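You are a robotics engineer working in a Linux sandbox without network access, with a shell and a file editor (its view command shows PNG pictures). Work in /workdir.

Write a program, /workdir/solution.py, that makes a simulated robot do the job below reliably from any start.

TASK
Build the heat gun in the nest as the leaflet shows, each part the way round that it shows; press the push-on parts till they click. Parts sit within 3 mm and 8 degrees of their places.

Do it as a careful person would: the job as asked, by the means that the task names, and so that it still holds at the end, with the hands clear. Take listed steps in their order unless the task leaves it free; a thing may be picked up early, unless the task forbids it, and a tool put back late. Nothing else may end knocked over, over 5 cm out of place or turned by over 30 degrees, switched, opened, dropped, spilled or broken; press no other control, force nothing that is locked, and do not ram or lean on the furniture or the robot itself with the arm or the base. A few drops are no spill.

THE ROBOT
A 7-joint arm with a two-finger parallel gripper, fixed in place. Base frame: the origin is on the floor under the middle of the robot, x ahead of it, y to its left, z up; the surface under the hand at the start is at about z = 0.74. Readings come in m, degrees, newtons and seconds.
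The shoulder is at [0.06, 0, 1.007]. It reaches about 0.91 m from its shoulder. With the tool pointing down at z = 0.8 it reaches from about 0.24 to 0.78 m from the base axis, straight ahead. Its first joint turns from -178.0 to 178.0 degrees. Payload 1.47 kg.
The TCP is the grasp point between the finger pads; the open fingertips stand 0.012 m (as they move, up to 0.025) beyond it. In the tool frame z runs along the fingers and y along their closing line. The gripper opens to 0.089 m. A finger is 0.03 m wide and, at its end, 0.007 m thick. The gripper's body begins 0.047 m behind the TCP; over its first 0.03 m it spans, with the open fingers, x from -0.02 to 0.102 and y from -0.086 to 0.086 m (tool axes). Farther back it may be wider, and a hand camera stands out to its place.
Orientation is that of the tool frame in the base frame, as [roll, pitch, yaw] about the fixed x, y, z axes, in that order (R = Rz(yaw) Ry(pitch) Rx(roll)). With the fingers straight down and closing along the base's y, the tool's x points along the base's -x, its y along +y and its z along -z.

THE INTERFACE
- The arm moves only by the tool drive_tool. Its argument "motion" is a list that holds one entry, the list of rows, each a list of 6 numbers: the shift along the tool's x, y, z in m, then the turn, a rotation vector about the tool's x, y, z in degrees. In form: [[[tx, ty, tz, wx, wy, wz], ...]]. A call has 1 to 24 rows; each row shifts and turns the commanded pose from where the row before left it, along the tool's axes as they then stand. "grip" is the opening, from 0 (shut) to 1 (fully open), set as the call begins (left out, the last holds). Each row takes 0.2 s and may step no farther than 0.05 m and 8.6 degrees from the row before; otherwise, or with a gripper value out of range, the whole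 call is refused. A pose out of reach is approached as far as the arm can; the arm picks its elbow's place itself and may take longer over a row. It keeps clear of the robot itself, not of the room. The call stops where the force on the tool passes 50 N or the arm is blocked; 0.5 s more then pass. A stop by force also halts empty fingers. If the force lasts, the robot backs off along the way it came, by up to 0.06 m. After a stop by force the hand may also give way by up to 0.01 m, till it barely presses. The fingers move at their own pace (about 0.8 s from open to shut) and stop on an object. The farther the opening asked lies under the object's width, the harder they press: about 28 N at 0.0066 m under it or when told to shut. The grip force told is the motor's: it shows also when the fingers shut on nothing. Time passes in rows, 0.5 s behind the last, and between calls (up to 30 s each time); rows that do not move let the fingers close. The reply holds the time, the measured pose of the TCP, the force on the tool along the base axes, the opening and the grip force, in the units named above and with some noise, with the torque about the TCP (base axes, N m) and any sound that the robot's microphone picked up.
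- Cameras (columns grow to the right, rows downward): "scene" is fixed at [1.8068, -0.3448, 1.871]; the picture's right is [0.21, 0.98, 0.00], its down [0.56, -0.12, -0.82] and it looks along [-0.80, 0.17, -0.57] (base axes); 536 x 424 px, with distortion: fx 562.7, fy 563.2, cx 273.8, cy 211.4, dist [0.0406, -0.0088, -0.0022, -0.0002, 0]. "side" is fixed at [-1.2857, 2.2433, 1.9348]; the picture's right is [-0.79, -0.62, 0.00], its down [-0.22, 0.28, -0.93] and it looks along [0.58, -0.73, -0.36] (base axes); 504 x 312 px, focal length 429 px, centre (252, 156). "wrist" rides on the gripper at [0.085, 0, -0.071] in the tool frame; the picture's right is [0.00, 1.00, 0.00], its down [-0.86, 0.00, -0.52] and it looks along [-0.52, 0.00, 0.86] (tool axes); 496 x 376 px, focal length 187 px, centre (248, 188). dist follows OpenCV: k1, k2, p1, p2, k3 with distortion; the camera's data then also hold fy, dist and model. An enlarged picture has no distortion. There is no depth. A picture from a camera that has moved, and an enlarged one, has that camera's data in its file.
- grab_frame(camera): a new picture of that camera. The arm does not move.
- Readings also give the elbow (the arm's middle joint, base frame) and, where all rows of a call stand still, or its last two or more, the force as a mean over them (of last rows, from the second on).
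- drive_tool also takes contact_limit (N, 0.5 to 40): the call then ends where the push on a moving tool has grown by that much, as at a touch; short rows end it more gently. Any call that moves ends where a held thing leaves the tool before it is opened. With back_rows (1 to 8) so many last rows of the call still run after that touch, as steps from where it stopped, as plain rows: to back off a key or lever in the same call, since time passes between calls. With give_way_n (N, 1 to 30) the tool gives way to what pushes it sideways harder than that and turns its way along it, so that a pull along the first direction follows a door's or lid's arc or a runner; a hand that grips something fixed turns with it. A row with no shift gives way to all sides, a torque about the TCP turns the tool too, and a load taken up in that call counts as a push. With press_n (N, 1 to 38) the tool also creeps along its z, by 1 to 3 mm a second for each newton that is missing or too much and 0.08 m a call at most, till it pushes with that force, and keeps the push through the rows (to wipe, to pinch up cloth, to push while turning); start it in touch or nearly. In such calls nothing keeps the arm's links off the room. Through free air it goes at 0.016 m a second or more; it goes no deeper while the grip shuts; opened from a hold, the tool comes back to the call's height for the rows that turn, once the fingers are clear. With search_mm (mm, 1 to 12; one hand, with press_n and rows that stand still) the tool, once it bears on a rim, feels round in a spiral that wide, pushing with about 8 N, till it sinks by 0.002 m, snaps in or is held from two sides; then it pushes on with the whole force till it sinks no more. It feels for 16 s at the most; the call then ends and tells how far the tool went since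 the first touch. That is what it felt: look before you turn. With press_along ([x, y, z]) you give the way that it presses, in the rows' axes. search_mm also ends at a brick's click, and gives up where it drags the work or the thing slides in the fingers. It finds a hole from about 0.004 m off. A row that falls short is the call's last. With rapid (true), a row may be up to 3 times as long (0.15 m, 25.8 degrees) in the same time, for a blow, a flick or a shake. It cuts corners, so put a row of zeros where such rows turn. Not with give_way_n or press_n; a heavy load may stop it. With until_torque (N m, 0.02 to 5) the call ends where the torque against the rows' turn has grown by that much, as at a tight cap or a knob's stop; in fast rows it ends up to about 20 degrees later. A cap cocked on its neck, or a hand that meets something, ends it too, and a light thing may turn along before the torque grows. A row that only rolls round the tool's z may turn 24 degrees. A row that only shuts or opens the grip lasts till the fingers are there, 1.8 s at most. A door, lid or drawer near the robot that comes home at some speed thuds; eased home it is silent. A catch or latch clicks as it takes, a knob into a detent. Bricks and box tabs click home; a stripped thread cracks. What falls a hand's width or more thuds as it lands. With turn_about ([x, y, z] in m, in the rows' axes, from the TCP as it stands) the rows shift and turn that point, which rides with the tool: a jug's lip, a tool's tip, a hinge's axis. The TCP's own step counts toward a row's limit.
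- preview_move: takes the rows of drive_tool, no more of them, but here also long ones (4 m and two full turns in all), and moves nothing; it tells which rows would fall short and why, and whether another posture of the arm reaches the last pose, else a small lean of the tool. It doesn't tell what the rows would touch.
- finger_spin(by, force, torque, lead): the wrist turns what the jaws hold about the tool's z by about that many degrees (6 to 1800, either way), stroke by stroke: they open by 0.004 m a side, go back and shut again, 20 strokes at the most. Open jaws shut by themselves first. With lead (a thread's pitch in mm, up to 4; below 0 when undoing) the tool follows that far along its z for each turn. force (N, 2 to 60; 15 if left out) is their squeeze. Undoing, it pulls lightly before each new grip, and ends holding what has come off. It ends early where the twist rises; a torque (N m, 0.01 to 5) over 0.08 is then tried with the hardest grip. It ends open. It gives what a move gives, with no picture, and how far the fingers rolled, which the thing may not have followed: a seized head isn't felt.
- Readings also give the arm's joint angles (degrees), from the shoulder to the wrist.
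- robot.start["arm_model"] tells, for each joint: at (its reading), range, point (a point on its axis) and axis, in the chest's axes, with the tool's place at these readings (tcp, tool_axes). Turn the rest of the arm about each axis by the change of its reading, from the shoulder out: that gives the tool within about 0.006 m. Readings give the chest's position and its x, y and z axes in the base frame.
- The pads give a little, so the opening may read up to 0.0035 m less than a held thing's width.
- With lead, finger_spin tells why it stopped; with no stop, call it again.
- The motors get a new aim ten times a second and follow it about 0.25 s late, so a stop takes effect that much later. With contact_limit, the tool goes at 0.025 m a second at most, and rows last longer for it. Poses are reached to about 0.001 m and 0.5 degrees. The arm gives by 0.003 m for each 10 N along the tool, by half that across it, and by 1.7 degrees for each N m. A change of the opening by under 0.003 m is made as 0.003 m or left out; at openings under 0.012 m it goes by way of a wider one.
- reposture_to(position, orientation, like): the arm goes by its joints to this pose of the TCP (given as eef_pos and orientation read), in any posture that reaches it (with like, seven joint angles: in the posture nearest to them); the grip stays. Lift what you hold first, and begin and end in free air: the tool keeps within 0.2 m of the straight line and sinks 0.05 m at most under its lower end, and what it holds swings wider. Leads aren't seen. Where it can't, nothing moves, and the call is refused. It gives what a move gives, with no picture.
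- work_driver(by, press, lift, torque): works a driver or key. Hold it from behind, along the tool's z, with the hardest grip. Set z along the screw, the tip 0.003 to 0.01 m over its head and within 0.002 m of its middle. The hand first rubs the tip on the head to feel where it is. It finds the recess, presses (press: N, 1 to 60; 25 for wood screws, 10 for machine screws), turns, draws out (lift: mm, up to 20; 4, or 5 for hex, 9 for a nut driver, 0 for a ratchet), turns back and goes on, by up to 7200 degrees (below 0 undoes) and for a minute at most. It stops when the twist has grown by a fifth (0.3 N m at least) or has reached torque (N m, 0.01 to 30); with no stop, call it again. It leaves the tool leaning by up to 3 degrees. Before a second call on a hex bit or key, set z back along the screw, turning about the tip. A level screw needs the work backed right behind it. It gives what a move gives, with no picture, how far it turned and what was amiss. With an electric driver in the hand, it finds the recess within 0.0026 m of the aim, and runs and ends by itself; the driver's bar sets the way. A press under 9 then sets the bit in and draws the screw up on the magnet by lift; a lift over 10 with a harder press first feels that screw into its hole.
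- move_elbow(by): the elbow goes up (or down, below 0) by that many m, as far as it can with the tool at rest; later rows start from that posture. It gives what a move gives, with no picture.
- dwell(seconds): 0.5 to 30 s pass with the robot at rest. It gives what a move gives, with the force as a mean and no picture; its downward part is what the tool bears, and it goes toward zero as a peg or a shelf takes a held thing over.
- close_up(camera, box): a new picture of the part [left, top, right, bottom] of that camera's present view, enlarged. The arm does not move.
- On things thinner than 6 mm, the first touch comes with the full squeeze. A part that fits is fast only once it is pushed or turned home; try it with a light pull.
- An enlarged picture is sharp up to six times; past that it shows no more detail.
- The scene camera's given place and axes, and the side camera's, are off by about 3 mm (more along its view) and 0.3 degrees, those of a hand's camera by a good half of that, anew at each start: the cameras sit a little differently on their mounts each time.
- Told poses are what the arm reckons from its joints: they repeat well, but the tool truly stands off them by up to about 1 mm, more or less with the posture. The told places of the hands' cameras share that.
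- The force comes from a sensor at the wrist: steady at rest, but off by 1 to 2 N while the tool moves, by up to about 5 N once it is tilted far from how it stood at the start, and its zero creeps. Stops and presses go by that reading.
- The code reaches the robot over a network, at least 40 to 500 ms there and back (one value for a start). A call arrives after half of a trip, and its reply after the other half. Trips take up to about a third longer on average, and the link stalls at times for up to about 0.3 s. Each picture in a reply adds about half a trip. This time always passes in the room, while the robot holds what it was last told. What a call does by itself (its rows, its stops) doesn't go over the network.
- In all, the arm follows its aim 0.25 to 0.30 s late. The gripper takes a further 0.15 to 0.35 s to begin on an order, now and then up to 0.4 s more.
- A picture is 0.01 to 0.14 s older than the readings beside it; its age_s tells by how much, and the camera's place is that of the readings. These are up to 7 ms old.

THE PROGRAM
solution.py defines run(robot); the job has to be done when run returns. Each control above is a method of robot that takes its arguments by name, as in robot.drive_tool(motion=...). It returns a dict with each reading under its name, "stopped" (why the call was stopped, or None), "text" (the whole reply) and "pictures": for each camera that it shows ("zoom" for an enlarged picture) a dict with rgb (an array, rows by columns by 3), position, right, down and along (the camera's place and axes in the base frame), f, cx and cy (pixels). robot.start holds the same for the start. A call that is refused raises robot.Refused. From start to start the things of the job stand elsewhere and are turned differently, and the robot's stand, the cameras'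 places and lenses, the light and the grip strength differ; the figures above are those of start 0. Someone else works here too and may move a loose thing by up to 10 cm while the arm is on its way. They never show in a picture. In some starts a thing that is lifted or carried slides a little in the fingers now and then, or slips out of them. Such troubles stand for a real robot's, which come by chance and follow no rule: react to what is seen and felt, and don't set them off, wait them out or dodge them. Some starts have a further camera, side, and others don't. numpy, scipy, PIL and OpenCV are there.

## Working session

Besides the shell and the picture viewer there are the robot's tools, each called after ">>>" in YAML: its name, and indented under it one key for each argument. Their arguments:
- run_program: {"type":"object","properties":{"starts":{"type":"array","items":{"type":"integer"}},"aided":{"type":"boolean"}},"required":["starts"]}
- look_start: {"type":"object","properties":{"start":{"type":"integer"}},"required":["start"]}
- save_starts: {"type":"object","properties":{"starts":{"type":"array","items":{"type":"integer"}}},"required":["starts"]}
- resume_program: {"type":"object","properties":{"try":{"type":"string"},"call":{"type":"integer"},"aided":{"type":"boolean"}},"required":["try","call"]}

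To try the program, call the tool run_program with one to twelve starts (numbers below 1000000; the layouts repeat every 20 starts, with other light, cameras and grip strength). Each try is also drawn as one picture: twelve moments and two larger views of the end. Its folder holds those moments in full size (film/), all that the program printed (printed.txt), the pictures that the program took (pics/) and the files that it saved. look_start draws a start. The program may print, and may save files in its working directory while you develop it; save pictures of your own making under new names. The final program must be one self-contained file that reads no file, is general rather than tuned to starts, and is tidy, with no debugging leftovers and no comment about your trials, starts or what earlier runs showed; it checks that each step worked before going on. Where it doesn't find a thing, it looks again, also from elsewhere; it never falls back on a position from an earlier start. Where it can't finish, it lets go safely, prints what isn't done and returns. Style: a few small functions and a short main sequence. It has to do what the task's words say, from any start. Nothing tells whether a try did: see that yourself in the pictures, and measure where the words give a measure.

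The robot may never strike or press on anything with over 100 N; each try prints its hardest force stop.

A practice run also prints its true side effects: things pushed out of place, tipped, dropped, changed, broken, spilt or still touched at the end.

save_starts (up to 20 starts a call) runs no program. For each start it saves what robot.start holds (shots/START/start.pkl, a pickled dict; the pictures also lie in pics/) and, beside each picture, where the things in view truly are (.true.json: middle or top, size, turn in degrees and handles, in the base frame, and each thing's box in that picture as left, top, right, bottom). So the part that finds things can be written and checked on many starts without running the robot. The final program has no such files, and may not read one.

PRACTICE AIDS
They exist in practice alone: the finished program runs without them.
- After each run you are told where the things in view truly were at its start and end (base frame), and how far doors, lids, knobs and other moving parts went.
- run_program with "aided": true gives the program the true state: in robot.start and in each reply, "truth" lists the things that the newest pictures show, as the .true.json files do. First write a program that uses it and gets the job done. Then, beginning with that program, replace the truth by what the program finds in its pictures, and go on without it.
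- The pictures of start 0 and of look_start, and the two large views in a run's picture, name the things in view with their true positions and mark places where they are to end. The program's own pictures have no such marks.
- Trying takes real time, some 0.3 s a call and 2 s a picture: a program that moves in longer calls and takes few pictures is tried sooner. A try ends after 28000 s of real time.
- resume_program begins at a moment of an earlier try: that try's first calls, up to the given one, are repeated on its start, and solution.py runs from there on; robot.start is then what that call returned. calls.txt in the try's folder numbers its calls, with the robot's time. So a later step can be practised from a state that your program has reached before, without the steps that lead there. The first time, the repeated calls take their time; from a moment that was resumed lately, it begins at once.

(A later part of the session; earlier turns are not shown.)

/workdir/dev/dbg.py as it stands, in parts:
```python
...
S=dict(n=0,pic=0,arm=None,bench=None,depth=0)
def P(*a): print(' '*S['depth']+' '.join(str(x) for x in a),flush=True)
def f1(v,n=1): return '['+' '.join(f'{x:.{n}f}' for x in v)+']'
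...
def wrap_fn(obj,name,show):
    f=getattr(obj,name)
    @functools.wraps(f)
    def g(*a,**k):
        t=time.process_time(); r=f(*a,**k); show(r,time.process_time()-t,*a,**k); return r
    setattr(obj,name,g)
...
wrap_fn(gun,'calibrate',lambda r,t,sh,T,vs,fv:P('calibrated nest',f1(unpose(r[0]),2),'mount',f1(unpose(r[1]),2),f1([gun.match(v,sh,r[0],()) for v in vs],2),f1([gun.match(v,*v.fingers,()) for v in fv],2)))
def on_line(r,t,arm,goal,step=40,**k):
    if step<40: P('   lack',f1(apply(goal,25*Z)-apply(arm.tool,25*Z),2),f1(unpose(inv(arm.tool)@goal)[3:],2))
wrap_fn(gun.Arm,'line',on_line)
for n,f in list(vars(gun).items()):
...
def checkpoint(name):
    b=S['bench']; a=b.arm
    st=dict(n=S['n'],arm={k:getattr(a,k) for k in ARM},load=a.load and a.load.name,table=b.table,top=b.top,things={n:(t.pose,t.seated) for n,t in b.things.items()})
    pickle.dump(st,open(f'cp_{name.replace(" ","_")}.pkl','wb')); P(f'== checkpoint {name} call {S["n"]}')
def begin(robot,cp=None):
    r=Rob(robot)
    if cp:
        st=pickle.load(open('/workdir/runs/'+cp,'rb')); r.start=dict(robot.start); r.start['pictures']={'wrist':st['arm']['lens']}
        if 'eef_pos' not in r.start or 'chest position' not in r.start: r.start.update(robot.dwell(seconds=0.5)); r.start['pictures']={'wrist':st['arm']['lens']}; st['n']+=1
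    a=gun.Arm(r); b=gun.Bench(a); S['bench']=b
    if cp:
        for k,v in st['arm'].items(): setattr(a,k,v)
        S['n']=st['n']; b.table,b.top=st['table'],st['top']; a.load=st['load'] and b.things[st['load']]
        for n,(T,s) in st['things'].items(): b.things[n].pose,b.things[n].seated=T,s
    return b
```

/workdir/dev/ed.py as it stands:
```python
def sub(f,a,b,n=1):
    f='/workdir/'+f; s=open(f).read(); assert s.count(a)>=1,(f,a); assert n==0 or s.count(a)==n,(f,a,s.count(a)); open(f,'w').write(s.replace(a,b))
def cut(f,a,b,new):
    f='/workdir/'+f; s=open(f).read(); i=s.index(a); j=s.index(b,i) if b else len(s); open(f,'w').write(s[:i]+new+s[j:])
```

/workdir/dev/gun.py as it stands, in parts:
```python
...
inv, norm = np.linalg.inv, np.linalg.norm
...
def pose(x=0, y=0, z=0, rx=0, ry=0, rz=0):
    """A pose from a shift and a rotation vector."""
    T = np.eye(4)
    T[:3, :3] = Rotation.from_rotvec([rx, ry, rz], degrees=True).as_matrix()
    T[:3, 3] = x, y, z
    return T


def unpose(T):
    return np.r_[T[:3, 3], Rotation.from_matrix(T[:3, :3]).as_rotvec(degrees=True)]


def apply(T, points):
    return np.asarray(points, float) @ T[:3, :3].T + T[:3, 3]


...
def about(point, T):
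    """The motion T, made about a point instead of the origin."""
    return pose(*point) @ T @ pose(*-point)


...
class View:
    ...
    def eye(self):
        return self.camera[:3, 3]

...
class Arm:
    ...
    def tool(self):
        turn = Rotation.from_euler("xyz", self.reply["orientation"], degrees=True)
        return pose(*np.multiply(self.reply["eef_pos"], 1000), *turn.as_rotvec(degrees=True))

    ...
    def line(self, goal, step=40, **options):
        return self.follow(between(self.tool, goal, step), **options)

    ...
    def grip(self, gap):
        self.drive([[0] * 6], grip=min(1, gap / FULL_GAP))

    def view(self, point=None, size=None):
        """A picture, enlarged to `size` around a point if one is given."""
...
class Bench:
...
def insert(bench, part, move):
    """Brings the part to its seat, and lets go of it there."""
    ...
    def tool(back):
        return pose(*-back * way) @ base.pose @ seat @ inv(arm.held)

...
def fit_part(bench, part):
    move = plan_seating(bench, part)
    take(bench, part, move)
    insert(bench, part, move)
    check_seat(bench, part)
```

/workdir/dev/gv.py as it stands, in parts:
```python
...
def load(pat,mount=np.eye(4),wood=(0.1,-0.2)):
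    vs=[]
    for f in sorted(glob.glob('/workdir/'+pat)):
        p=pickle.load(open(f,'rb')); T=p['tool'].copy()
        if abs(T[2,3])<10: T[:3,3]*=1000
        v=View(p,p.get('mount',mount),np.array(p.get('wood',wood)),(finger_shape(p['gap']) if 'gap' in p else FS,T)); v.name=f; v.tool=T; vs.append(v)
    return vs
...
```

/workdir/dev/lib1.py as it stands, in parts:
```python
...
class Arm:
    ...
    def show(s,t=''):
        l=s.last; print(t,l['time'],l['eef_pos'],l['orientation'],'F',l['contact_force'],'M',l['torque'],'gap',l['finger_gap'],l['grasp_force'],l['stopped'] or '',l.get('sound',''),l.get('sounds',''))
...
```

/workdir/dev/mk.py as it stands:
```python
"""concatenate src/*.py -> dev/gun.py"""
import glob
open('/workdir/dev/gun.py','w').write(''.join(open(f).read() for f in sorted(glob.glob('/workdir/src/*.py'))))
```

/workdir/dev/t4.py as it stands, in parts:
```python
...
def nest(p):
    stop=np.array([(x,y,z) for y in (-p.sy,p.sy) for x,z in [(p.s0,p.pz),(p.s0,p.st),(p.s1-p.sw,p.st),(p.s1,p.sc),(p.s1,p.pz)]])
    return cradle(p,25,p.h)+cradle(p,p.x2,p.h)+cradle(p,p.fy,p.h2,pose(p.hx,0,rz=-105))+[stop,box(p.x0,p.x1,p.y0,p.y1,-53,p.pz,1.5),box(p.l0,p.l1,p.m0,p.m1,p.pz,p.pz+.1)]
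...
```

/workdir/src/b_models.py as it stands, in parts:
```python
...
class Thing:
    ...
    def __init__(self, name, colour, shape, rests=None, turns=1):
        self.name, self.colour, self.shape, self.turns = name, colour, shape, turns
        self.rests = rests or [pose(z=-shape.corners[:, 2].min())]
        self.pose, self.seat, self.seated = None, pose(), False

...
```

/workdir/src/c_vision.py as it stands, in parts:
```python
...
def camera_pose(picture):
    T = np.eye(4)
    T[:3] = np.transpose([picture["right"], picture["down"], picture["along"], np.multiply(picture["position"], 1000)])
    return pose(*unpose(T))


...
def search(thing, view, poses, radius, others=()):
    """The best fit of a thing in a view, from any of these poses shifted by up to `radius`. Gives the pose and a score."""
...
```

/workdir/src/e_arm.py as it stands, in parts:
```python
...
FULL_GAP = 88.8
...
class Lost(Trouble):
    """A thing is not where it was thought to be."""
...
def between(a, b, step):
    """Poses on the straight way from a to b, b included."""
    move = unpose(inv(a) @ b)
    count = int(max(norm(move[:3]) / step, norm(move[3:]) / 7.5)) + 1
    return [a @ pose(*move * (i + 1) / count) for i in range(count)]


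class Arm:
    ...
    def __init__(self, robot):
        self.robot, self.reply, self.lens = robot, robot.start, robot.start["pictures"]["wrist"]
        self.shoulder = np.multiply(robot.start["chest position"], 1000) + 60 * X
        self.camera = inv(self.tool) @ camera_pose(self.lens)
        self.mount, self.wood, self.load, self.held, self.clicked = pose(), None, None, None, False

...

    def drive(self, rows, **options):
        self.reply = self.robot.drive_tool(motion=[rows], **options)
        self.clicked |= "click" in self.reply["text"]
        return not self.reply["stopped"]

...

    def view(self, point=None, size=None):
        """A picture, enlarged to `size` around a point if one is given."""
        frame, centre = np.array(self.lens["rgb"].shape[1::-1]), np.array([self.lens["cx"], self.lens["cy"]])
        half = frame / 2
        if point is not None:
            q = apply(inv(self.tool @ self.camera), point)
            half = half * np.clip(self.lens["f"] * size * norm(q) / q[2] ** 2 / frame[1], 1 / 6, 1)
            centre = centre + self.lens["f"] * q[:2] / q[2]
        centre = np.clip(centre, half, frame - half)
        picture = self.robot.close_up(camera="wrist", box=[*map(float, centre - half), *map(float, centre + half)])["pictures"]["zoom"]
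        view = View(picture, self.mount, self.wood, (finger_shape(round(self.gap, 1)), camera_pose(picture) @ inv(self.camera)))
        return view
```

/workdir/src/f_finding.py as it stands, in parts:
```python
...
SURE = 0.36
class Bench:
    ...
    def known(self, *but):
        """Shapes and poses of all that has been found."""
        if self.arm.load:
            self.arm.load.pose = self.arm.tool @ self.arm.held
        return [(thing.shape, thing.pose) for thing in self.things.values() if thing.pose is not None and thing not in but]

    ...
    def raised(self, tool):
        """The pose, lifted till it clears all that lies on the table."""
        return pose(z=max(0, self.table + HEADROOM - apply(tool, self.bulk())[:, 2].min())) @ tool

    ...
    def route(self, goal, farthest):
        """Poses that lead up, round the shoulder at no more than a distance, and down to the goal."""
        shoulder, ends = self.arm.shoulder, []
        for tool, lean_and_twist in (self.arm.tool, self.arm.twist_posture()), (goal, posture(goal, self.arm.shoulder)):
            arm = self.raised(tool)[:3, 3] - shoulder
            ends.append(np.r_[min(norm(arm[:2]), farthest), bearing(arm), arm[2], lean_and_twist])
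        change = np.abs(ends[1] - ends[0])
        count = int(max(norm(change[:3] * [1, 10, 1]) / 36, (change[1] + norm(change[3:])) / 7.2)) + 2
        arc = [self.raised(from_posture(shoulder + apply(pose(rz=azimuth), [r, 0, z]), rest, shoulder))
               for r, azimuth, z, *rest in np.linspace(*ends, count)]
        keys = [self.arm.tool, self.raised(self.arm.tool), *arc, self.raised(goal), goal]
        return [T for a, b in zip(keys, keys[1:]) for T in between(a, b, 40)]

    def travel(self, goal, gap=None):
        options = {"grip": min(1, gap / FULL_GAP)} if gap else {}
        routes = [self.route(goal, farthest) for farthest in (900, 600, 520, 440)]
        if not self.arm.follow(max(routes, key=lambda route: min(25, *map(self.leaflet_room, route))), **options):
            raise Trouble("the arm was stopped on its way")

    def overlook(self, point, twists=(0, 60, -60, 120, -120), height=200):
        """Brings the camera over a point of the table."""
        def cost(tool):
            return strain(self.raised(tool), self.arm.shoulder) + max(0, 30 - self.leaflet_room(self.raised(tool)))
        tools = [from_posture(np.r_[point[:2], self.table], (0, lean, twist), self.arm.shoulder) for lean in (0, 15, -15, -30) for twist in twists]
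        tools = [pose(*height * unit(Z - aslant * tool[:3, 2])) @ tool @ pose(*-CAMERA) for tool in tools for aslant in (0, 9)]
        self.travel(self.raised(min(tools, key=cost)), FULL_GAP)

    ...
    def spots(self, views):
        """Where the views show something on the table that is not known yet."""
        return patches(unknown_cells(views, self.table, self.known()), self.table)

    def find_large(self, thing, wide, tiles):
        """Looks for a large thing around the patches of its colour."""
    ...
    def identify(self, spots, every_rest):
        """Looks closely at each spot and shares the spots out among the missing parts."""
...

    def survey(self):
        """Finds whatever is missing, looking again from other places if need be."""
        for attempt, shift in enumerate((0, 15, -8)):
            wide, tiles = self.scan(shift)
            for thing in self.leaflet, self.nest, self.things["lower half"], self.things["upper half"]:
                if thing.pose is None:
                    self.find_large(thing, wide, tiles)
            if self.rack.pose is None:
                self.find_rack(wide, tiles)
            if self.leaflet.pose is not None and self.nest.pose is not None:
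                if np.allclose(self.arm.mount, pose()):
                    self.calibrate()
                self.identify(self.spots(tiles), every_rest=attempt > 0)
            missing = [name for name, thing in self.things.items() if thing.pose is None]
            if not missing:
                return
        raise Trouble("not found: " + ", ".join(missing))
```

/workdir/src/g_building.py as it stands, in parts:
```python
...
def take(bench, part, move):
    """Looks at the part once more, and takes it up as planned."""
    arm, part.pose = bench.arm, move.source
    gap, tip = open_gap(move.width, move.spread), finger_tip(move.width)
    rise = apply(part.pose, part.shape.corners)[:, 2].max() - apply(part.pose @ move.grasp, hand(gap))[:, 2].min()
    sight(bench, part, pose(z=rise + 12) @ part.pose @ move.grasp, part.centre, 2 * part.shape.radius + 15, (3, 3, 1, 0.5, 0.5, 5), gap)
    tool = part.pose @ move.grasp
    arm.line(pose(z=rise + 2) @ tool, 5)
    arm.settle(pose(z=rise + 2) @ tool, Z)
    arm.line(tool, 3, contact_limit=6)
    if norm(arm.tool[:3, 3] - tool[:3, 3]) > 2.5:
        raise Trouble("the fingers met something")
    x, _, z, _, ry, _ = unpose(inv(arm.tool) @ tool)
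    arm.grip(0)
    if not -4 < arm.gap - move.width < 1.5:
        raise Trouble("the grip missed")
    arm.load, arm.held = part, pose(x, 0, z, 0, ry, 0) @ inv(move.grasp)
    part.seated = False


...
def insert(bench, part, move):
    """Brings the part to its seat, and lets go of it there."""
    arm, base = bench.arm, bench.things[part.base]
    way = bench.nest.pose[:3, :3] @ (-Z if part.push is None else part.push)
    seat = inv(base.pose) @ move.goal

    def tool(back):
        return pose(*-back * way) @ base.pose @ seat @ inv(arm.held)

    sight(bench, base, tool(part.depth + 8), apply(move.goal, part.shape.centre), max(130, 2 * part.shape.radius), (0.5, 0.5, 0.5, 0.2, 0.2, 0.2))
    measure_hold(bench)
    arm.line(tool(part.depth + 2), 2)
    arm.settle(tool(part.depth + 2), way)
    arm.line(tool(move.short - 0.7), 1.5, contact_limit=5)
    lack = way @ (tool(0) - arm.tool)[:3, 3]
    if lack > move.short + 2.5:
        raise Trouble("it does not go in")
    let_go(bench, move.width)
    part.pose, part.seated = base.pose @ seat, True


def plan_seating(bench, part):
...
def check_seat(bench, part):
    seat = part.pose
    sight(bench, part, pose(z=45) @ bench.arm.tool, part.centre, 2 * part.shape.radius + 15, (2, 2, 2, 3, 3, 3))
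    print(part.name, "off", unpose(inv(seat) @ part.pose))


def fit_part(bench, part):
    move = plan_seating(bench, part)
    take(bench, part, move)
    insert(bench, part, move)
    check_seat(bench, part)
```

```bash
cd /workdir && ls runs/012_start15/film; python - <<'E'
import cv2,glob,numpy as np
fs=sorted(glob.glob('runs/012_start15/film/*')); print(cv2.imread(fs[-1]).shape)
a=[cv2.imread('runs/012_start15/fit/85.png'),cv2.imread('runs/012_start15/fit/87.png')]
cv2.imwrite('v/a.png',np.hstack(a))
E
```

```text
00_0s.png
01_14s.png
02_26s.png
03_71s.png
04_85s.png
05_98s.png
06_107s.png
07_125s.png
08_148s.png
09_172s.png
10_200s.png
11_215s.png
(400, 640, 3)
```

View /workdir/runs/012_start15/film.png

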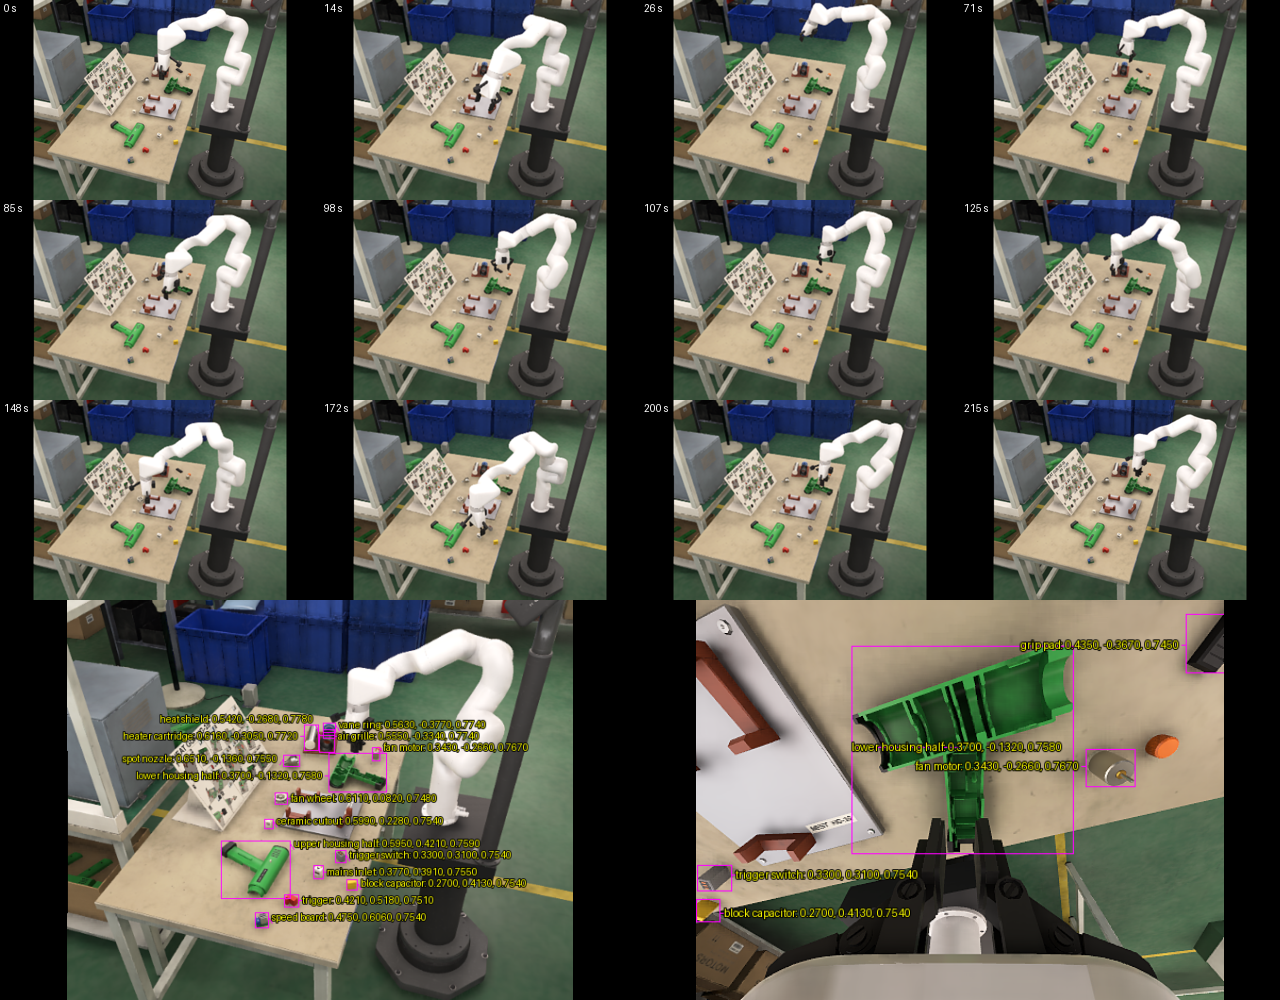

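View /workdir/v/a.png

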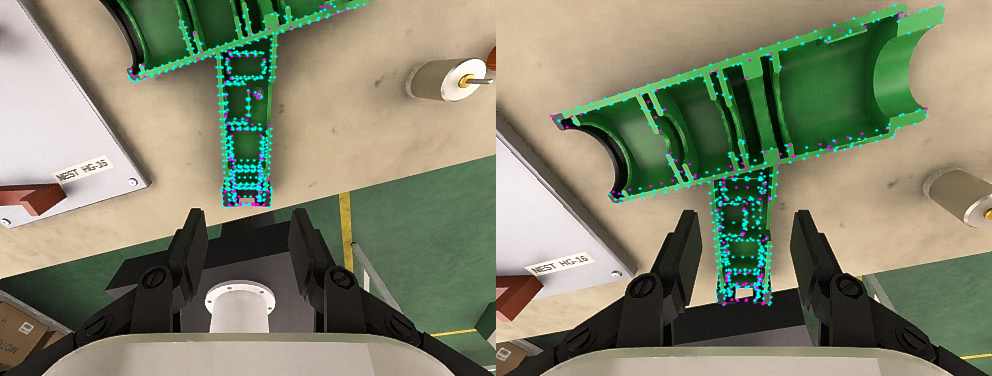

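```bash
cd /workdir && cat > solution.py <<'E'
import sys; sys.path.insert(0,'/workdir/dev')
from dbg import *
def run(robot):
    b=begin(robot,'012_start15/cp_survey.pkl'); a=b.arm; S['n']=94
    T=a.tool
    for z in (2,5,10,20,40,70,100):
        a.line(pose(z=z)@T,3); a.view(a.tool[:3,3],200)
    a.line(pose(z=10)@T,5); a.line(pose(z=-1)@T,2,contact_limit=4); a.grip(60); a.line(pose(z=80)@T)
    def step(row,n=1,**k):
        T0=a.tool; a.reply=robot.drive_tool(motion=[[list(np.array(row)/[1000,1000,1000,1,1,1])]*n],**k); return T0
    for ax in 0,1,2,4:
        T0=a.tool; out=[]; u=np.eye(6)[ax]*(0.2 if ax<3 else 0.1)
        for s in [1]*12+[-1]*16:
            step(u*s); out.append(unpose(inv(T0)@a.tool)[ax])
        P(ax,f1(out,1 if ax<3 else 2))
E
```

```text
(no output)
```

>>> resume_program:
  try: "012_start15"
  call: 94

```text
start 15: the program ran to its end; ended at 337 s after 130 calls; force stops 1, the hardest at 50 N; side effects: none; picture: runs/013_start15/film.png
truly, at the start (base frame, m): lower housing half middle [0.37, -0.13, 0.758], turned -93.0 degrees; air grille middle [0.555, -0.334, 0.774], turned 12.0 degrees; vane ring middle [0.563, -0.377, 0.774], turned 9.0 degrees; heater cartridge middle [0.616, -0.305, 0.772], turned 5.0 degrees; fan motor middle [0.343, -0.266, 0.767], turned -7.0 degrees; ceramic cutout middle [0.599, 0.228, 0.754], turned 179.0 degrees; trigger switch middle [0.33, 0.31, 0.754], turned -125.0 degrees; speed board middle [0.475, 0.606, 0.754], turned 124.0 degrees; block capacitor middle [0.27, 0.413, 0.754], turned -151.0 degrees; mains inlet middle [0.377, 0.391, 0.755], turned 164.0 degrees; trigger middle [0.421, 0.518, 0.751], turned -115.0 degrees; fan wheel middle [0.611, 0.082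, 0.748], turned 76.0 degrees; upper housing half middle [0.595, 0.421, 0.759], turned 86.0 degrees; heat shield middle [0.542, -0.268, 0.778], turned -79.0 degrees; spot nozzle middle [0.651, -0.136, 0.755], turned 109.0 degrees; grip pad middle [0.435, -0.367, 0.745], turned -111.0 degrees
truly, at the end (base frame, m): lower housing half middle [0.368, -0.142, 0.758], turned -92.0 degrees; air grille middle [0.555, -0.334, 0.774], turned 12.0 degrees; vane ring middle [0.563, -0.377, 0.774], turned 9.0 degrees; heater cartridge middle [0.616, -0.305, 0.772], turned 5.0 degrees; fan motor middle [0.343, -0.266, 0.767], turned -7.0 degrees; ceramic cutout middle [0.599, 0.228, 0.754], turned 179.0 degrees; trigger switch middle [0.33, 0.31, 0.754], turned -125.0 degrees; speed board middle [0.475, 0.606, 0.754], turned 124.0 degrees; block capacitor middle [0.27, 0.413, 0.754], turned -151.0 degrees; mains inlet middle [0.377, 0.391, 0.755], turned 164.0 degrees; trigger middle [0.421, 0.518, 0.751], turned -115.0 degrees; fan wheel middle [0.611, 0.082, 0.748], turned 76.0 degrees; upper housing half middle [0.595, 0.421, 0.759], turned 86.0 degrees; heat shield middle [0.542, -0.268, 0.778], turned -79.0 degrees; spot nozzle middle [0.651, -0.136, 0.755], turned 109.0 degrees; grip pad middle [0.435, -0.367, 0.745], turned -111.0 degrees
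-0.02 0.02 -0.01] g42.0/28 
   lack [-0.70 -0.70 0.90] [0.00 0.00 -0.00]
#97 t217 2r [-0.5 0.9 -3.9]  -> [385.2 -118.6 786.4] F[-0.1 0.0 -0.4] M[0.00 0.00 -0.01] g42.0/27 
   lack [0.40 0.60 -0.50] [0.00 0.00 -0.00]
#99 t218 2r [0.1 -0.7 -4.5]  -> [386.0 -117.8 790.4] F[0.0 -0.3 -0.5] M[0.05 0.00 -0.02] g42.0/28 
   lack [-0.40 -0.20 0.50] [0.00 0.00 -0.00]
#101 t220 4r [-0.4 0.3 -10.5]  -> [385.6 -117.8 800.4] F[0.0 0.0 0.3] M[0.01 -0.01 -0.01] g30.0/1 stopped in row 4: the held thing left the tool; the commanded pose is now the measured one
   lack [-0.04 -0.19 0.50] [0.00 -0.10 0.00]
#103 t222 7r [-0.2 0.1 -20.5]  -> [386.1 -118.4 820.3] F[0.0 0.1 0.5] M[-0.01 0.00 -0.01] g0.0/23 
   lack [-0.54 0.41 0.60] [0.00 -0.10 0.00]
#105 t225 11r [-0.9 -0.4 -30.6]  -> [385.5 -118.0 851.5] F[0.1 -0.5 0.2] M[0.08 0.01 -0.01] g0.0/22 
   lack [0.05 -0.03 -0.60] [-0.10 -0.10 0.00]
#107 t228 10r [-0.2 -0.2 -29.4]  -> [385.5 -118.1 880.0] F[-0.1 -0.1 0.3] M[0.02 -0.01 -0.01] g0.0/22 
   lack [0.05 0.07 0.90] [-0.10 -0.10 0.00]
#109 t232 18r [1.1 0.4 89.1]  -> [386.6 -118.1 799.9] F[0.2 0.0 1.4] M[0.02 0.01 -0.02] g0.0/23 stops so far: 1, the hardest at 50 N | stopped in row 18: the force on the tool passed its limit at 50 N (the readings are from after the stop); the commanded pose is now the measured one
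   lack [-0.79 0.17 -9.00] [0.30 0.40 -0.00]
#110 t234 11r [-0.7 0.3 20.0] {'contact_limit': 4} -> [386.3 -118.1 799.9] F[-0.6 -0.1 1.7] M[0.02 0.02 0.00] g0.0/23 stops so far: 1, the hardest at 50 N | stopped in row 2: the force on the tool changed by as much as was asked; the commanded pose now lies on the row's line, as far along as the tool got
   lack [-0.49 0.17 -20.00] [0.30 0.40 -0.00]
#111 t235 1r [0.0 0.0 0.0] {'grip': 0.676} -> [385.6 -118.4 799.5] F[0.2 0.1 0.2] M[-0.02 0.03 -0.01] g59.9/0 stops so far: 1, the hardest at 50 N
#112 t236 2r [-1.1 -0.5 -61.4]  -> [386.0 -118.0 861.2] F[-0.2 -0.1 0.3] M[0.03 -0.02 -0.02] g59.9/0 stops so far: 1, the hardest at 50 N
0 [0.1 0.1 0.1 1.0 0.9 0.9 1.6 1.5 1.5 2.4 2.4 2.4 2.4 2.4 2.4 2.4 1.4 1.5 1.5 1.1 1.2 0.2 0.3 0.3 0.3 0.3 0.3 -1.3]
1 [0.2 1.0 0.9 0.9 0.9 0.9 0.9 2.2 2.1 2.2 2.2 2.2 2.2 2.2 2.2 2.2 2.2 0.9 0.9 0.9 0.9 0.9 0.9 0.0 0.2 -0.3 -0.3 -0.3]
2 [-0.0 -0.0 -0.0 -0.0 1.1 1.0 1.0 1.0 1.0 2.1 2.0 2.0 2.0 2.0 2.0 1.1 1.1 1.1 1.1 1.1 0.1 0.1 0.1 0.1 0.1 -1.1 -1.1 -1.1]
4 [0.00 0.00 0.00 0.50 0.50 0.50 0.80 0.80 0.80 1.20 1.20 1.20 1.20 1.20 1.20 1.20 0.70 0.80 0.80 0.80 0.50 0.50 0.10 0.10 0.10 0.10 0.10 0.10]
```

```bash
cd /workdir && cat > dev/show.py <<'E'
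"""show.py RUN n1 n2 ... [-c cols] [-s scale]: sheet of fit overlays (f123) or raw pictures (123)"""
import sys,cv2,pickle,numpy as np,glob
a=sys.argv[1:]; cols=3; sc=1
if '-c' in a: i=a.index('-c'); cols=int(a[i+1]); del a[i:i+2]
if '-s' in a: i=a.index('-s'); sc=float(a[i+1]); del a[i:i+2]
d=glob.glob(f'/workdir/runs/{a[0]}*')[0]; ims=[]
for n in a[1:]:
    im=cv2.imread(f'{d}/fit/{n[1:]}.png') if n[0]=='f' else np.ascontiguousarray(pickle.load(open(f'{d}/w/{n}.pkl','rb'))['rgb'][...,::-1])
    im=cv2.resize(im,None,fx=sc,fy=sc,interpolation=cv2.INTER_CUBIC if sc>1 else cv2.INTER_AREA)
    cv2.putText(im,n,(4,16),0,.55,(0,0,255),2); ims.append(im)
cols=min(cols,len(ims)); ims+=[ims[0]*0]*(-len(ims)%cols)
cv2.imwrite('/workdir/v/a.png',np.vstack([np.hstack(ims[i:i+cols]) for i in range(0,len(ims),cols)]))
E
python dev/show.py 013 96 98 100 102 -c 2
```

```text
(no output)
```

View /workdir/v/a.png

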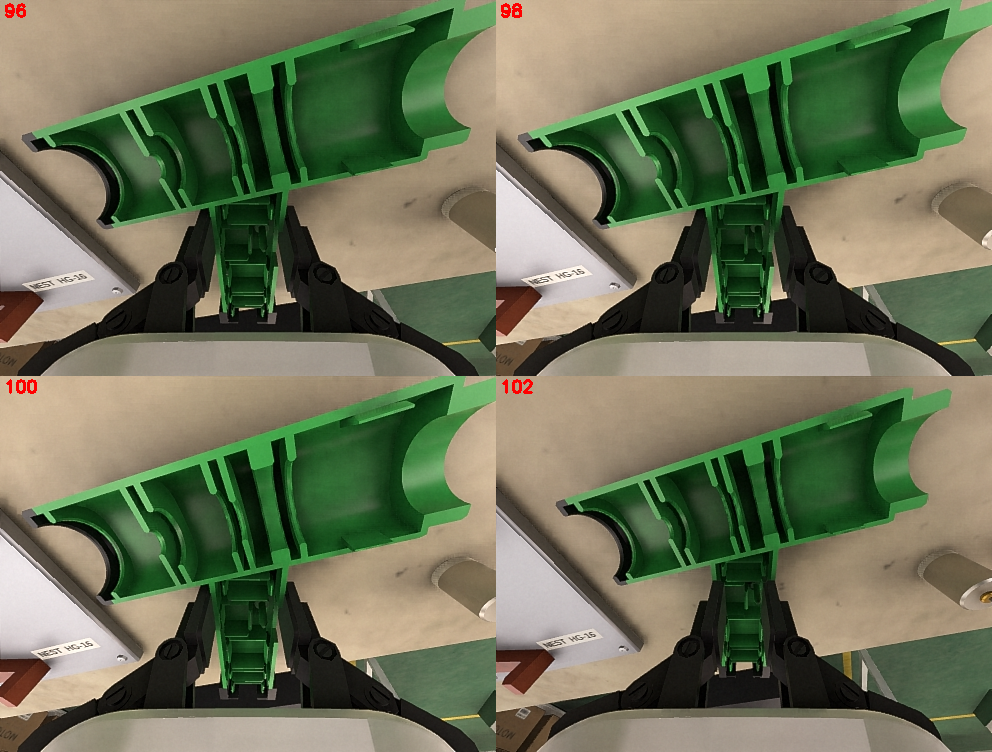

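```bash
cd /workdir && cat > solution.py <<'E'
import sys; sys.path.insert(0,'/workdir/dev')
from dbg import *
def run(robot):
    b=begin(robot,'012_start15/cp_survey.pkl'); a=b.arm; S['n']=95
    def step(rows,**k):
        a.reply=robot.drive_tool(motion=[[list(np.array(r)/[1000,1000,1000,1,1,1]) for r in rows]],**k)
    for ax,n,amp in (1,2,15),(1,3,2),(0,2,15),(2,8,-2):
        u=np.eye(6)[ax]; T0=a.tool; out=[]
        for i in range(12):
            step([u*amp]*n+[-u*amp]*(n-1)+[-u*amp+u*0.2]); out.append(unpose(inv(T0)@a.tool)[:3]-u[:3]*0.2*(i+1))
        P(ax,n,amp); 
        for k in range(3): P('   ',f1(np.array(out)[:,k]))
    for p in b.parts[:2]:
        gun.fit_part(b,p); checkpoint(p.name)
E
```

```text
(no output)
```

>>> resume_program:
  try: "012_start15"
  call: 95

```text
start 15: the program crashed; ended at 333 s after 52 calls; force stops 0; side effects: none; picture: runs/014_start15/film.png
truly, at the start (base frame, m): lower housing half middle [0.37, -0.13, 0.758], turned -93.0 degrees; air grille middle [0.555, -0.334, 0.774], turned 12.0 degrees; vane ring middle [0.563, -0.377, 0.774], turned 9.0 degrees; heater cartridge middle [0.616, -0.305, 0.772], turned 5.0 degrees; fan motor middle [0.343, -0.266, 0.767], turned -7.0 degrees; ceramic cutout middle [0.599, 0.228, 0.754], turned 179.0 degrees; trigger switch middle [0.33, 0.31, 0.754], turned -125.0 degrees; speed board middle [0.475, 0.606, 0.754], turned 124.0 degrees; block capacitor middle [0.27, 0.413, 0.754], turned -151.0 degrees; mains inlet middle [0.377, 0.391, 0.755], turned 164.0 degrees; trigger middle [0.421, 0.518, 0.751], turned -115.0 degrees; fan wheel middle [0.611, 0.082, 0.748], turned 76.0 degrees; upper housing half middle [0.595, 0.421, 0.759],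 turned 86.0 degrees; heat shield middle [0.542, -0.268, 0.778], turned -79.0 degrees; spot nozzle middle [0.651, -0.136, 0.755], turned 109.0 degrees; grip pad middle [0.435, -0.367, 0.745], turned -111.0 degrees
truly, at the end (base frame, m): lower housing half middle [0.351, 0.128, 0.774], turned -89.0 degrees; air grille middle [0.555, -0.334, 0.774], turned 12.0 degrees; vane ring middle [0.563, -0.377, 0.774], turned 9.0 degrees; heater cartridge middle [0.616, -0.305, 0.772], turned 5.0 degrees; fan motor middle [0.343, -0.266, 0.767], turned -7.0 degrees; ceramic cutout middle [0.599, 0.228, 0.754], turned 179.0 degrees; trigger switch middle [0.33, 0.31, 0.754], turned -125.0 degrees; speed board middle [0.475, 0.606, 0.754], turned 124.0 degrees; block capacitor middle [0.27, 0.413, 0.754], turned -151.0 degrees; mains inlet middle [0.377, 0.391, 0.755], turned 164.0 degrees; trigger middle [0.421, 0.518, 0.751], turned -115.0 degrees; fan wheel middle [0.611, 0.082, 0.748], turned 76.0 degrees; upper housing half middle [0.595, 0.421, 0.759], turned 86.0 degrees; heat shield middle [0.542, -0.268, 0.778], turned -79.0 degrees; spot nozzle middle [0.651, -0.136, 0.755], turned 109.0 degrees; heat knob middle [0.343, -0.327, 0.747], turned -42.0 degrees
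0.1 -0.5 -0.2]
1 3 2
    [-0.4 0.1 0.2 -0.1 0.1 0.3 -0.3 0.1 -0.0 0.2 0.3 0.0]
    [0.1 1.0 0.9 0.4 0.3 0.3 0.3 0.7 0.5 0.1 0.1 0.8]
    [0.5 0.1 -0.3 0.1 0.3 0.4 -0.2 -0.2 0.0 0.2 0.1 -0.3]
0 2 15
    [0.1 0.4 0.5 0.3 0.5 0.1 -0.1 0.1 0.5 0.2 0.5 0.6]
    [0.2 -0.3 0.0 -0.4 -0.4 -0.1 -0.3 0.3 -0.6 -0.2 -0.1 0.2]
    [0.0 0.4 0.1 0.1 -0.1 0.6 -0.0 -0.2 -0.1 0.4 -0.0 0.4]
2 8 -2
    [-0.5 -0.3 -0.2 -0.3 -0.2 -0.2 0.1 -0.2 -0.8 -0.6 -0.7 -0.2]
    [-0.2 -0.4 -0.6 -0.3 -0.4 -0.5 -0.5 -0.5 -0.2 -0.5 -0.3 -0.5]
    [-0.3 0.2 -0.2 -0.2 -0.0 -0.1 -0.0 -0.2 0.1 -0.0 -0.3 0.2]
> fit_part lower half
 > plan_seating lower half
  plan lower half 0.3s merit 14.3 w42 spread 6.0 short 0.0 tip [81.2 -55.1 -12.0] z [0.00 0.00 -1.00] x [0.26 0.97 0.00] pick [-0 0 2] place [-0 0 -31]
 > take lower half
  > sight lower half
   #96 t330 17r [-7.8 240.3 14.0] {'grip': np.float64(0.608)} -> [313.9 -95.6 871.4] F[-0.2 -0.1 0.4] M[0.02 -0.03 0.00] g54.0/0 heard: thud
   #98 t332 8r [74.7 0.4 61.4] {'grip': np.float64(0.608)} -> [384.6 -119.5 810.1] F[0.2 -0.3 0.2] M[0.04 0.03 0.00] g54.0/0 
   fit lower half [97, 99] [-0.15 -1.21 -1.43 0.12 -0.64 0.72] score 0.03 [0.02 0.04]
   !! sight the lower half is not where it was
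  !! take the lower half is not where it was
 !! fit_part the lower half is not where it was
Traceback (most recent call last):
  File "solution.py", line 14, in run
    gun.fit_part(b,p); checkpoint(p.name)
    ~~~~~~~~~~~~^^^^^
  File "/workdir/dev/dbg.py", line 36, in g
    try: return f(*a,**k)
                ~^^^^^^^^
  File "/workdir/dev/gun.py", line 1113, in fit_part
    take(bench, part, move)
    ~~~~^^^^^^^^^^^^^^^^^^^
  File "/workdir/dev/dbg.py", line 36, in g
    try: return f(*a,**k)
                ~^^^^^^^^
  File "/workdir/dev/gun.py", line 1033, in take
    sight(bench, part, pose(z=rise + 12) @ part.pose @ move.grasp, part.centre, 2 * part.shape.radius + 15, (3, 3, 1, 0.5, 0.5, 5), gap)
    ~~~~~^^^^^^^^^^^^^^^^^^^^^^^^^^^^^^^^^^^^^^^^^^^^^^^^^^^^^^^^^^^^^^^^^^^^^^^^^^^^^^^^^^^^^^^^^^^^^^^^^^^^^^^^^^^^^^^^^^^^^^^^^^^^^^^
  File "/workdir/dev/dbg.py", line 36, in g
    try: return f(*a,**k)
                ~^^^^^^^^
  File "/workdir/dev/gun.py", line 1023, in sight
    raise Lost(thing)
gun.Lost: the lower half is not where it was
```

```bash
cd /workdir && cut -c1-220 runs/014_start15/printed.txt
```

```text
1 2 15
    [-0.4 0.4 0.6 -0.1 0.3 -0.3 0.7 0.5 0.3 -0.1 0.3 -0.1]
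    [-0.3 -0.3 -0.2 -0.0 -0.3 -0.5 -0.2 -0.2 -0.5 -0.7 -0.3 -0.7]
    [0.0 -0.0 -0.0 -0.2 -0.7 -0.7 -0.6 -0.7 -0.1 -0.1 -0.5 -0.2]
1 3 2
    [-0.4 0.1 0.2 -0.1 0.1 0.3 -0.3 0.1 -0.0 0.2 0.3 0.0]
    [0.1 1.0 0.9 0.4 0.3 0.3 0.3 0.7 0.5 0.1 0.1 0.8]
    [0.5 0.1 -0.3 0.1 0.3 0.4 -0.2 -0.2 0.0 0.2 0.1 -0.3]
0 2 15
    [0.1 0.4 0.5 0.3 0.5 0.1 -0.1 0.1 0.5 0.2 0.5 0.6]
    [0.2 -0.3 0.0 -0.4 -0.4 -0.1 -0.3 0.3 -0.6 -0.2 -0.1 0.2]
    [0.0 0.4 0.1 0.1 -0.1 0.6 -0.0 -0.2 -0.1 0.4 -0.0 0.4]
2 8 -2
    [-0.5 -0.3 -0.2 -0.3 -0.2 -0.2 0.1 -0.2 -0.8 -0.6 -0.7 -0.2]
    [-0.2 -0.4 -0.6 -0.3 -0.4 -0.5 -0.5 -0.5 -0.2 -0.5 -0.3 -0.5]
    [-0.3 0.2 -0.2 -0.2 -0.0 -0.1 -0.0 -0.2 0.1 -0.0 -0.3 0.2]
> fit_part lower half
 > plan_seating lower half
  plan lower half 0.3s merit 14.3 w42 spread 6.0 short 0.0 tip [81.2 -55.1 -12.0] z [0.00 0.00 -1.00] x [0.26 0.97 0.00] pick [-0 0 2] place [-0 0 -31]
 > take lower half
  > sight lower half
   #96 t330 17r [-7.8 240.3 14.0] {'grip': np.float64(0.608)} -> [313.9 -95.6 871.4] F[-0.2 -0.1 0.4] M[0.02 -0.03 0.00] g54.0/0 heard: thud
   #98 t332 8r [74.7 0.4 61.4] {'grip': np.float64(0.608)} -> [384.6 -119.5 810.1] F[0.2 -0.3 0.2] M[0.04 0.03 0.00] g54.0/0 
   fit lower half [97, 99] [-0.15 -1.21 -1.43 0.12 -0.64 0.72] score 0.03 [0.02 0.04]
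   !! sight the lower half is not where it was
  !! take the lower half is not where it was
 !! fit_part the lower half is not where it was
Traceback (most recent call last):
  File "solution.py", line 14, in run
    gun.fit_part(b,p); checkpoint(p.name)
    ~~~~~~~~~~~~^^^^^
  File "/workdir/dev/dbg.py", line 36, in g
    try: return f(*a,**k)
                ~^^^^^^^^
  File "/workdir/dev/gun.py", line 1113, in fit_part
    take(bench, part, move)
    ~~~~^^^^^^^^^^^^^^^^^^^
  File "/workdir/dev/dbg.py", line 36, in g
    try: return f(*a,**k)
                ~^^^^^^^^
  File "/workdir/dev/gun.py", line 1033, in take
    sight(bench, part, pose(z=rise + 12) @ part.pose @ move.grasp, part.centre, 2 * part.shape.radius + 15, (3, 3, 1, 0.5, 0.5, 5), gap)
    ~~~~~^^^^^^^^^^^^^^^^^^^^^^^^^^^^^^^^^^^^^^^^^^^^^^^^^^^^^^^^^^^^^^^^^^^^^^^^^^^^^^^^^^^^^^^^^^^^^^^^^^^^^^^^^^^^^^^^^^^^^^^^^^^^^^^
  File "/workdir/dev/dbg.py", line 36, in g
    try: return f(*a,**k)
                ~^^^^^^^^
  File "/workdir/dev/gun.py", line 1023, in sight
    raise Lost(thing)
gun.Lost: the lower half is not where it was
```

```bash
cd /workdir/dev
python - <<'E'
from ed import *
sub('src/e_arm.py','''        self.camera = inv(self.tool) @ camera_pose(self.lens)
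''','''        self.aim, self.camera = self.tool, inv(self.tool) @ camera_pose(self.lens)
''')
cut('src/e_arm.py','    def drive(','    def view(','''    def drive(self, poses, **options):
        """One call through the poses. The commanded pose is tracked, and drawn toward the measured one."""
        way = [self.aim, *poses]
        rows = [(unpose(inv(a) @ b) / [1000, 1000, 1000, 1, 1, 1]).tolist() for a, b in zip(way, way[1:])]
        self.reply = self.robot.drive_tool(motion=[rows], **options)
        self.clicked |= "click" in self.reply["text"]
        off = unpose(inv(way[-1]) @ self.tool)
        if self.reply["stopped"] or norm(self.force) < 4:
            self.aim = way[-1] @ pose(*off * (1 if self.reply["stopped"] or norm(off) > 2 else 0.35))
        else:
            self.aim = way[-1]
        if self.load and "left the tool" in self.reply["text"]:
            raise Lost(self.load)
        return not self.reply["stopped"]

    def follow(self, poses, **options):
        """Drives the tool through the poses; False if it was stopped on the way."""
        return all(self.drive(poses[i:i + 24], **options) for i in range(0, len(poses), 24))

    def line(self, goal, step=40, **options):
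        return self.follow(between(self.aim, goal, step), **options)

    def settle(self, goal, way):
        """Goes to a pose, and comes in again while the tool stands too far off it across the way."""
        self.line(goal, 3)
        for side in X, Y, -X, -Y:
            if norm(np.cross(apply(goal, 25 * Z) - apply(self.tool, 25 * Z), way)) < 0.4:
                break
            self.follow([pose(*1.5 * np.cross(way, side + Z) - 1.5 * way) @ goal, pose(*-way) @ goal, goal])

    def grip(self, gap):
        self.drive([self.aim], grip=min(1, float(gap) / FULL_GAP))

''')
sub('src/f_finding.py','keys = [self.arm.tool, self.raised(self.arm.tool),','keys = [self.arm.aim, self.raised(self.arm.aim),')
sub('src/f_finding.py','min(1, gap / FULL_GAP)','min(1, float(gap) / FULL_GAP)')
sub('src/f_finding.py','''    def survey(self):''','''    def find_again(self, part, hints):
        """Looks for a part near the poses where it was last known, and else all over the table."""
        part.pose, part.seated = None, False
        for hint in hints:
            middle = apply(hint, part.shape.centre)
            self.overlook(middle, height=200 + part.shape.radius)
            close, wide = self.arm.view(middle, 2 * part.shape.radius + 70), self.arm.view(middle, 2 * part.shape.radius + 240)
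            T, score = search(part, close, [about(middle, pose(rz=yaw)) @ hint for yaw in range(-30, 31, 6)], 25, self.known())
            if score > 1.3 * SURE:
                part.pose = T
            elif part.shape.radius > 100:
                self.find_large(part, [wide], [wide])
            else:
                self.identify(self.spots([wide]), every_rest=True)
            if part.pose is not None:
                return
        self.survey()

    def survey(self):''')
sub('src/g_building.py','''    arm.line(pose(z=rise + 2) @ tool, 5)
''','')
sub('src/g_building.py','''    arm.line(tool(part.depth + 2), 2)
''','')
sub('src/g_building.py','''    arm.load, arm.held = part, pose(x, 0, z, 0, ry, 0) @ inv(move.grasp)
    part.seated = False
''','''    arm.load, arm.held = part, pose(x, 0, z, 0, ry, 0) @ inv(move.grasp)
    part.origin, part.seated = part.pose, False
''')
sub('src/b_models.py','self.pose, self.seat, self.seated = None, pose(), False','self.pose, self.origin, self.seat, self.seated = None, None, pose(), False')
cut('src/g_building.py','def fit_part(',None,'''def recover(bench, part):
    """Frees the hand after a mishap, and finds the part again."""
    arm = bench.arm
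    hints = [part.pose] if arm.load is None else [part.origin]
    arm.load = None
    arm.line(bench.raised(arm.aim))
    bench.find_again(part, hints)


def fit_part(bench, part):
    for _ in range(4):
        try:
            move = plan_seating(bench, part)
            take(bench, part, move)
            insert(bench, part, move)
            break
        except Lost as lost:
            if lost.thing is not part:
                raise
            recover(bench, part)
    check_seat(bench, part)
''')
sub('dev/dbg.py',"""def on_line(r,t,arm,goal,step=40,**k):
    if step<40: P('   lack',f1(apply(goal,25*Z)-apply(arm.tool,25*Z),2),f1(unpose(inv(arm.tool)@goal)[3:],2))
wrap_fn(gun.Arm,'line',on_line)""","""def on_line(r,t,arm,poses,**k):
    g=poses[-1]
    if len(poses)>1 and norm(poses[-2][:3,3]-g[:3,3])<4: P('   lack(gun)',f1((apply(g,25*Z)-apply(arm.tool,25*Z))@(S['bench'].nest.pose[:3,:3]),2),f1(unpose(inv(arm.tool)@g)[3:],2))
wrap_fn(gun.Arm,'follow',on_line)""")
E
cat > ../solution.py <<'E'
import sys; sys.path.insert(0,'/workdir/dev')
from dbg import *
def run(robot):
    b=begin(robot,'012_start15/cp_survey.pkl')
    for p in b.parts[:4]:
        gun.fit_part(b,p); checkpoint(p.name)
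E
sed -i "s/def begin(robot,cp=None):/def begin(robot,cp=None):\n    sys.tracebacklimit=-2/" dbg.py; python -c "import dbg"
```

```text
(no output)
```

>>> resume_program:
  try: "012_start15"
  call: 82

```text
start 15: the program crashed; ended at 438 s after 117 calls; force stops 0; side effects: hg motor is still touched; picture: runs/015_start15/film.png
truly, at the start (base frame, m): lower housing half middle [0.37, -0.13, 0.758], turned -93.0 degrees; air grille middle [0.555, -0.334, 0.774], turned 12.0 degrees; vane ring middle [0.563, -0.377, 0.774], turned 9.0 degrees; heater cartridge middle [0.616, -0.305, 0.772], turned 5.0 degrees; fan motor middle [0.343, -0.266, 0.767], turned -7.0 degrees; ceramic cutout middle [0.599, 0.228, 0.754], turned 179.0 degrees; trigger switch middle [0.33, 0.31, 0.754], turned -125.0 degrees; speed board middle [0.475, 0.606, 0.754], turned 124.0 degrees; block capacitor middle [0.27, 0.413, 0.754], turned -151.0 degrees; mains inlet middle [0.377, 0.391, 0.755], turned 164.0 degrees; trigger middle [0.421, 0.518, 0.751], turned -115.0 degrees; fan wheel middle [0.611, 0.082, 0.748], turned 76.0 degrees; upper housing half middle [0.595, 0.421, 0.759], turned 86.0 degrees; heat shield middle [0.542, -0.268, 0.778], turned -79.0 degrees; spot nozzle middle [0.651, -0.136, 0.755], turned 109.0 degrees; grip pad middle [0.435, -0.367, 0.745], turned -111.0 degrees
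truly, at the end (base frame, m): lower housing half middle [0.444, 0.105, 0.783], turned -90.0 degrees; air grille middle [0.553, -0.333, 0.774], turned -116.0 degrees; vane ring middle [0.515, 0.101, 0.793], turned 179.0 degrees; heater cartridge middle [0.514, 0.022, 0.794], turned 179.0 degrees; fan motor middle [0.511, 0.135, 0.81], turned 180.0 degrees; ceramic cutout middle [0.599, 0.228, 0.754], turned 179.0 degrees; trigger switch middle [0.33, 0.31, 0.754], turned -125.0 degrees; speed board middle [0.475, 0.606, 0.754], turned 124.0 degrees; block capacitor middle [0.27, 0.413, 0.754], turned -151.0 degrees; mains inlet middle [0.377, 0.391, 0.755], turned 164.0 degrees; trigger middle [0.421, 0.518, 0.751], turned -115.0 degrees; fan wheel middle [0.611, 0.082, 0.748], turned 76.0 degrees; upper housing half middle [0.595, 0.421, 0.759], turned 86.0 degrees; heat shield middle [0.54, -0.267, 0.778], turned -130.0 degrees; spot nozzle middle [0.651, -0.136, 0.755], turned 109.0 degrees; grip pad middle [0.435, -0.367, 0.745], turned -111.0 degrees
F[-0.1 0.3 -0.4] M[0.03 -0.03 -0.01] g27.2/28 
      lack(gun) [0.65 0.06 1.52] [0.09 -0.20 -0.12]
   #190 t424 10r [113.4 -0.4 -20.7]  -> [515.0 122.9 914.6] F[0.0 1.2 -0.4] M[-0.02 -0.01 -0.02] g27.2/28 out of reach, approached as far as the arm can: row 6 (row 6: joint 5, 6 at its end (1 is at the shoulder); short by 0.016 m and 0.0 degrees)
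   fit lower half [189, 191] [1.52 0.99 1.49 0.42 -0.16 -0.11] score 0.54 [0.45 0.60]
  > measure_hold 
   fit motor [192] [-0.91 -0.05 -0.67 -0.02 0.10 -0.01] score 0.62 [0.66]
  #193 t431 24r [65.0 0.6 26.0]  -> [513.3 133.0 845.9] F[0.2 0.6 -0.3] M[0.03 -0.01 -0.05] g27.2/28 
  #194 t432 8r [21.8 0.7 8.7]  -> [513.5 133.2 844.3] F[-0.1 0.4 -0.7] M[-0.01 -0.02 -0.01] g27.2/28 out of reach, approached as far as the arm can: row 2 (row 2: joint 5, 6 at its end (1 is at the shoulder); short by 0.005 m and 0.0 degrees)
     lack(gun) [-3.07 1.54 -22.06] [0.27 0.04 0.01]
  #195 t433 3r [20.7 1.5 8.3]  -> [513.2 134.5 834.7] F[0.1 0.3 -0.5] M[0.03 -0.02 -0.04] g27.2/28 out of reach, approached as far as the arm can: row 1 (row 1: joint 5, 6 at its end (1 is at the shoulder); short by 0.012 m and 0.0 degrees)
     lack(gun) [-1.65 1.83 -12.28] [0.14 -0.46 0.11]
  #196 t434 3r [11.6 1.9 4.8]  -> [512.8 134.5 832.7] F[0.1 0.2 -0.4] M[0.04 -0.01 -0.05] g27.2/28 out of reach, approached as far as the arm can: row 1 (row 1: joint 5, 6 at its end (1 is at the shoulder); short by 0.01 m and 0.0 degrees)
     lack(gun) [-1.65 2.22 -10.27] [0.14 -0.46 0.11]
  #197 t435 3r [9.9 2.3 3.8]  -> [512.7 135.3 831.6] F[0.0 0.4 -0.6] M[0.00 -0.02 -0.02] g27.2/28 out of reach, approached as far as the arm can: row 1 (row 1: joint 5, 6 at its end (1 is at the shoulder); short by 0.008 m and 0.0 degrees)
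     lack(gun) [-0.84 2.28 -9.17] [0.23 -0.46 0.16]
  #198 t436 3r [8.6 2.4 3.9]  -> [511.7 135.8 829.2] F[0.2 0.1 -0.8] M[0.02 0.00 -0.04] g27.2/28 out of reach, approached as far as the arm can: row 1 (row 1: joint 5, 6 at its end (1 is at the shoulder); short by 0.006 m and 0.0 degrees)
     lack(gun) [-0.41 3.19 -6.88] [0.39 -0.16 -0.44]
  #199 t438 13r [16.5 3.2 9.0] {'contact_limit': 5} -> [511.4 136.7 821.8] F[0.1 0.5 -0.9] M[-0.04 0.00 -0.03] g27.2/28 out of reach, approached as far as the arm can: row 7 (row 7: joint 5, 6 at its end (1 is at the shoulder); short by 0.004 m and 0.0 degrees)
     lack(gun) [0.51 3.41 -11.35] [0.48 -0.16 -0.39]
  !! insert it does not go in
 !! fit_part it does not go in
gun.Trouble: it does not go in
```

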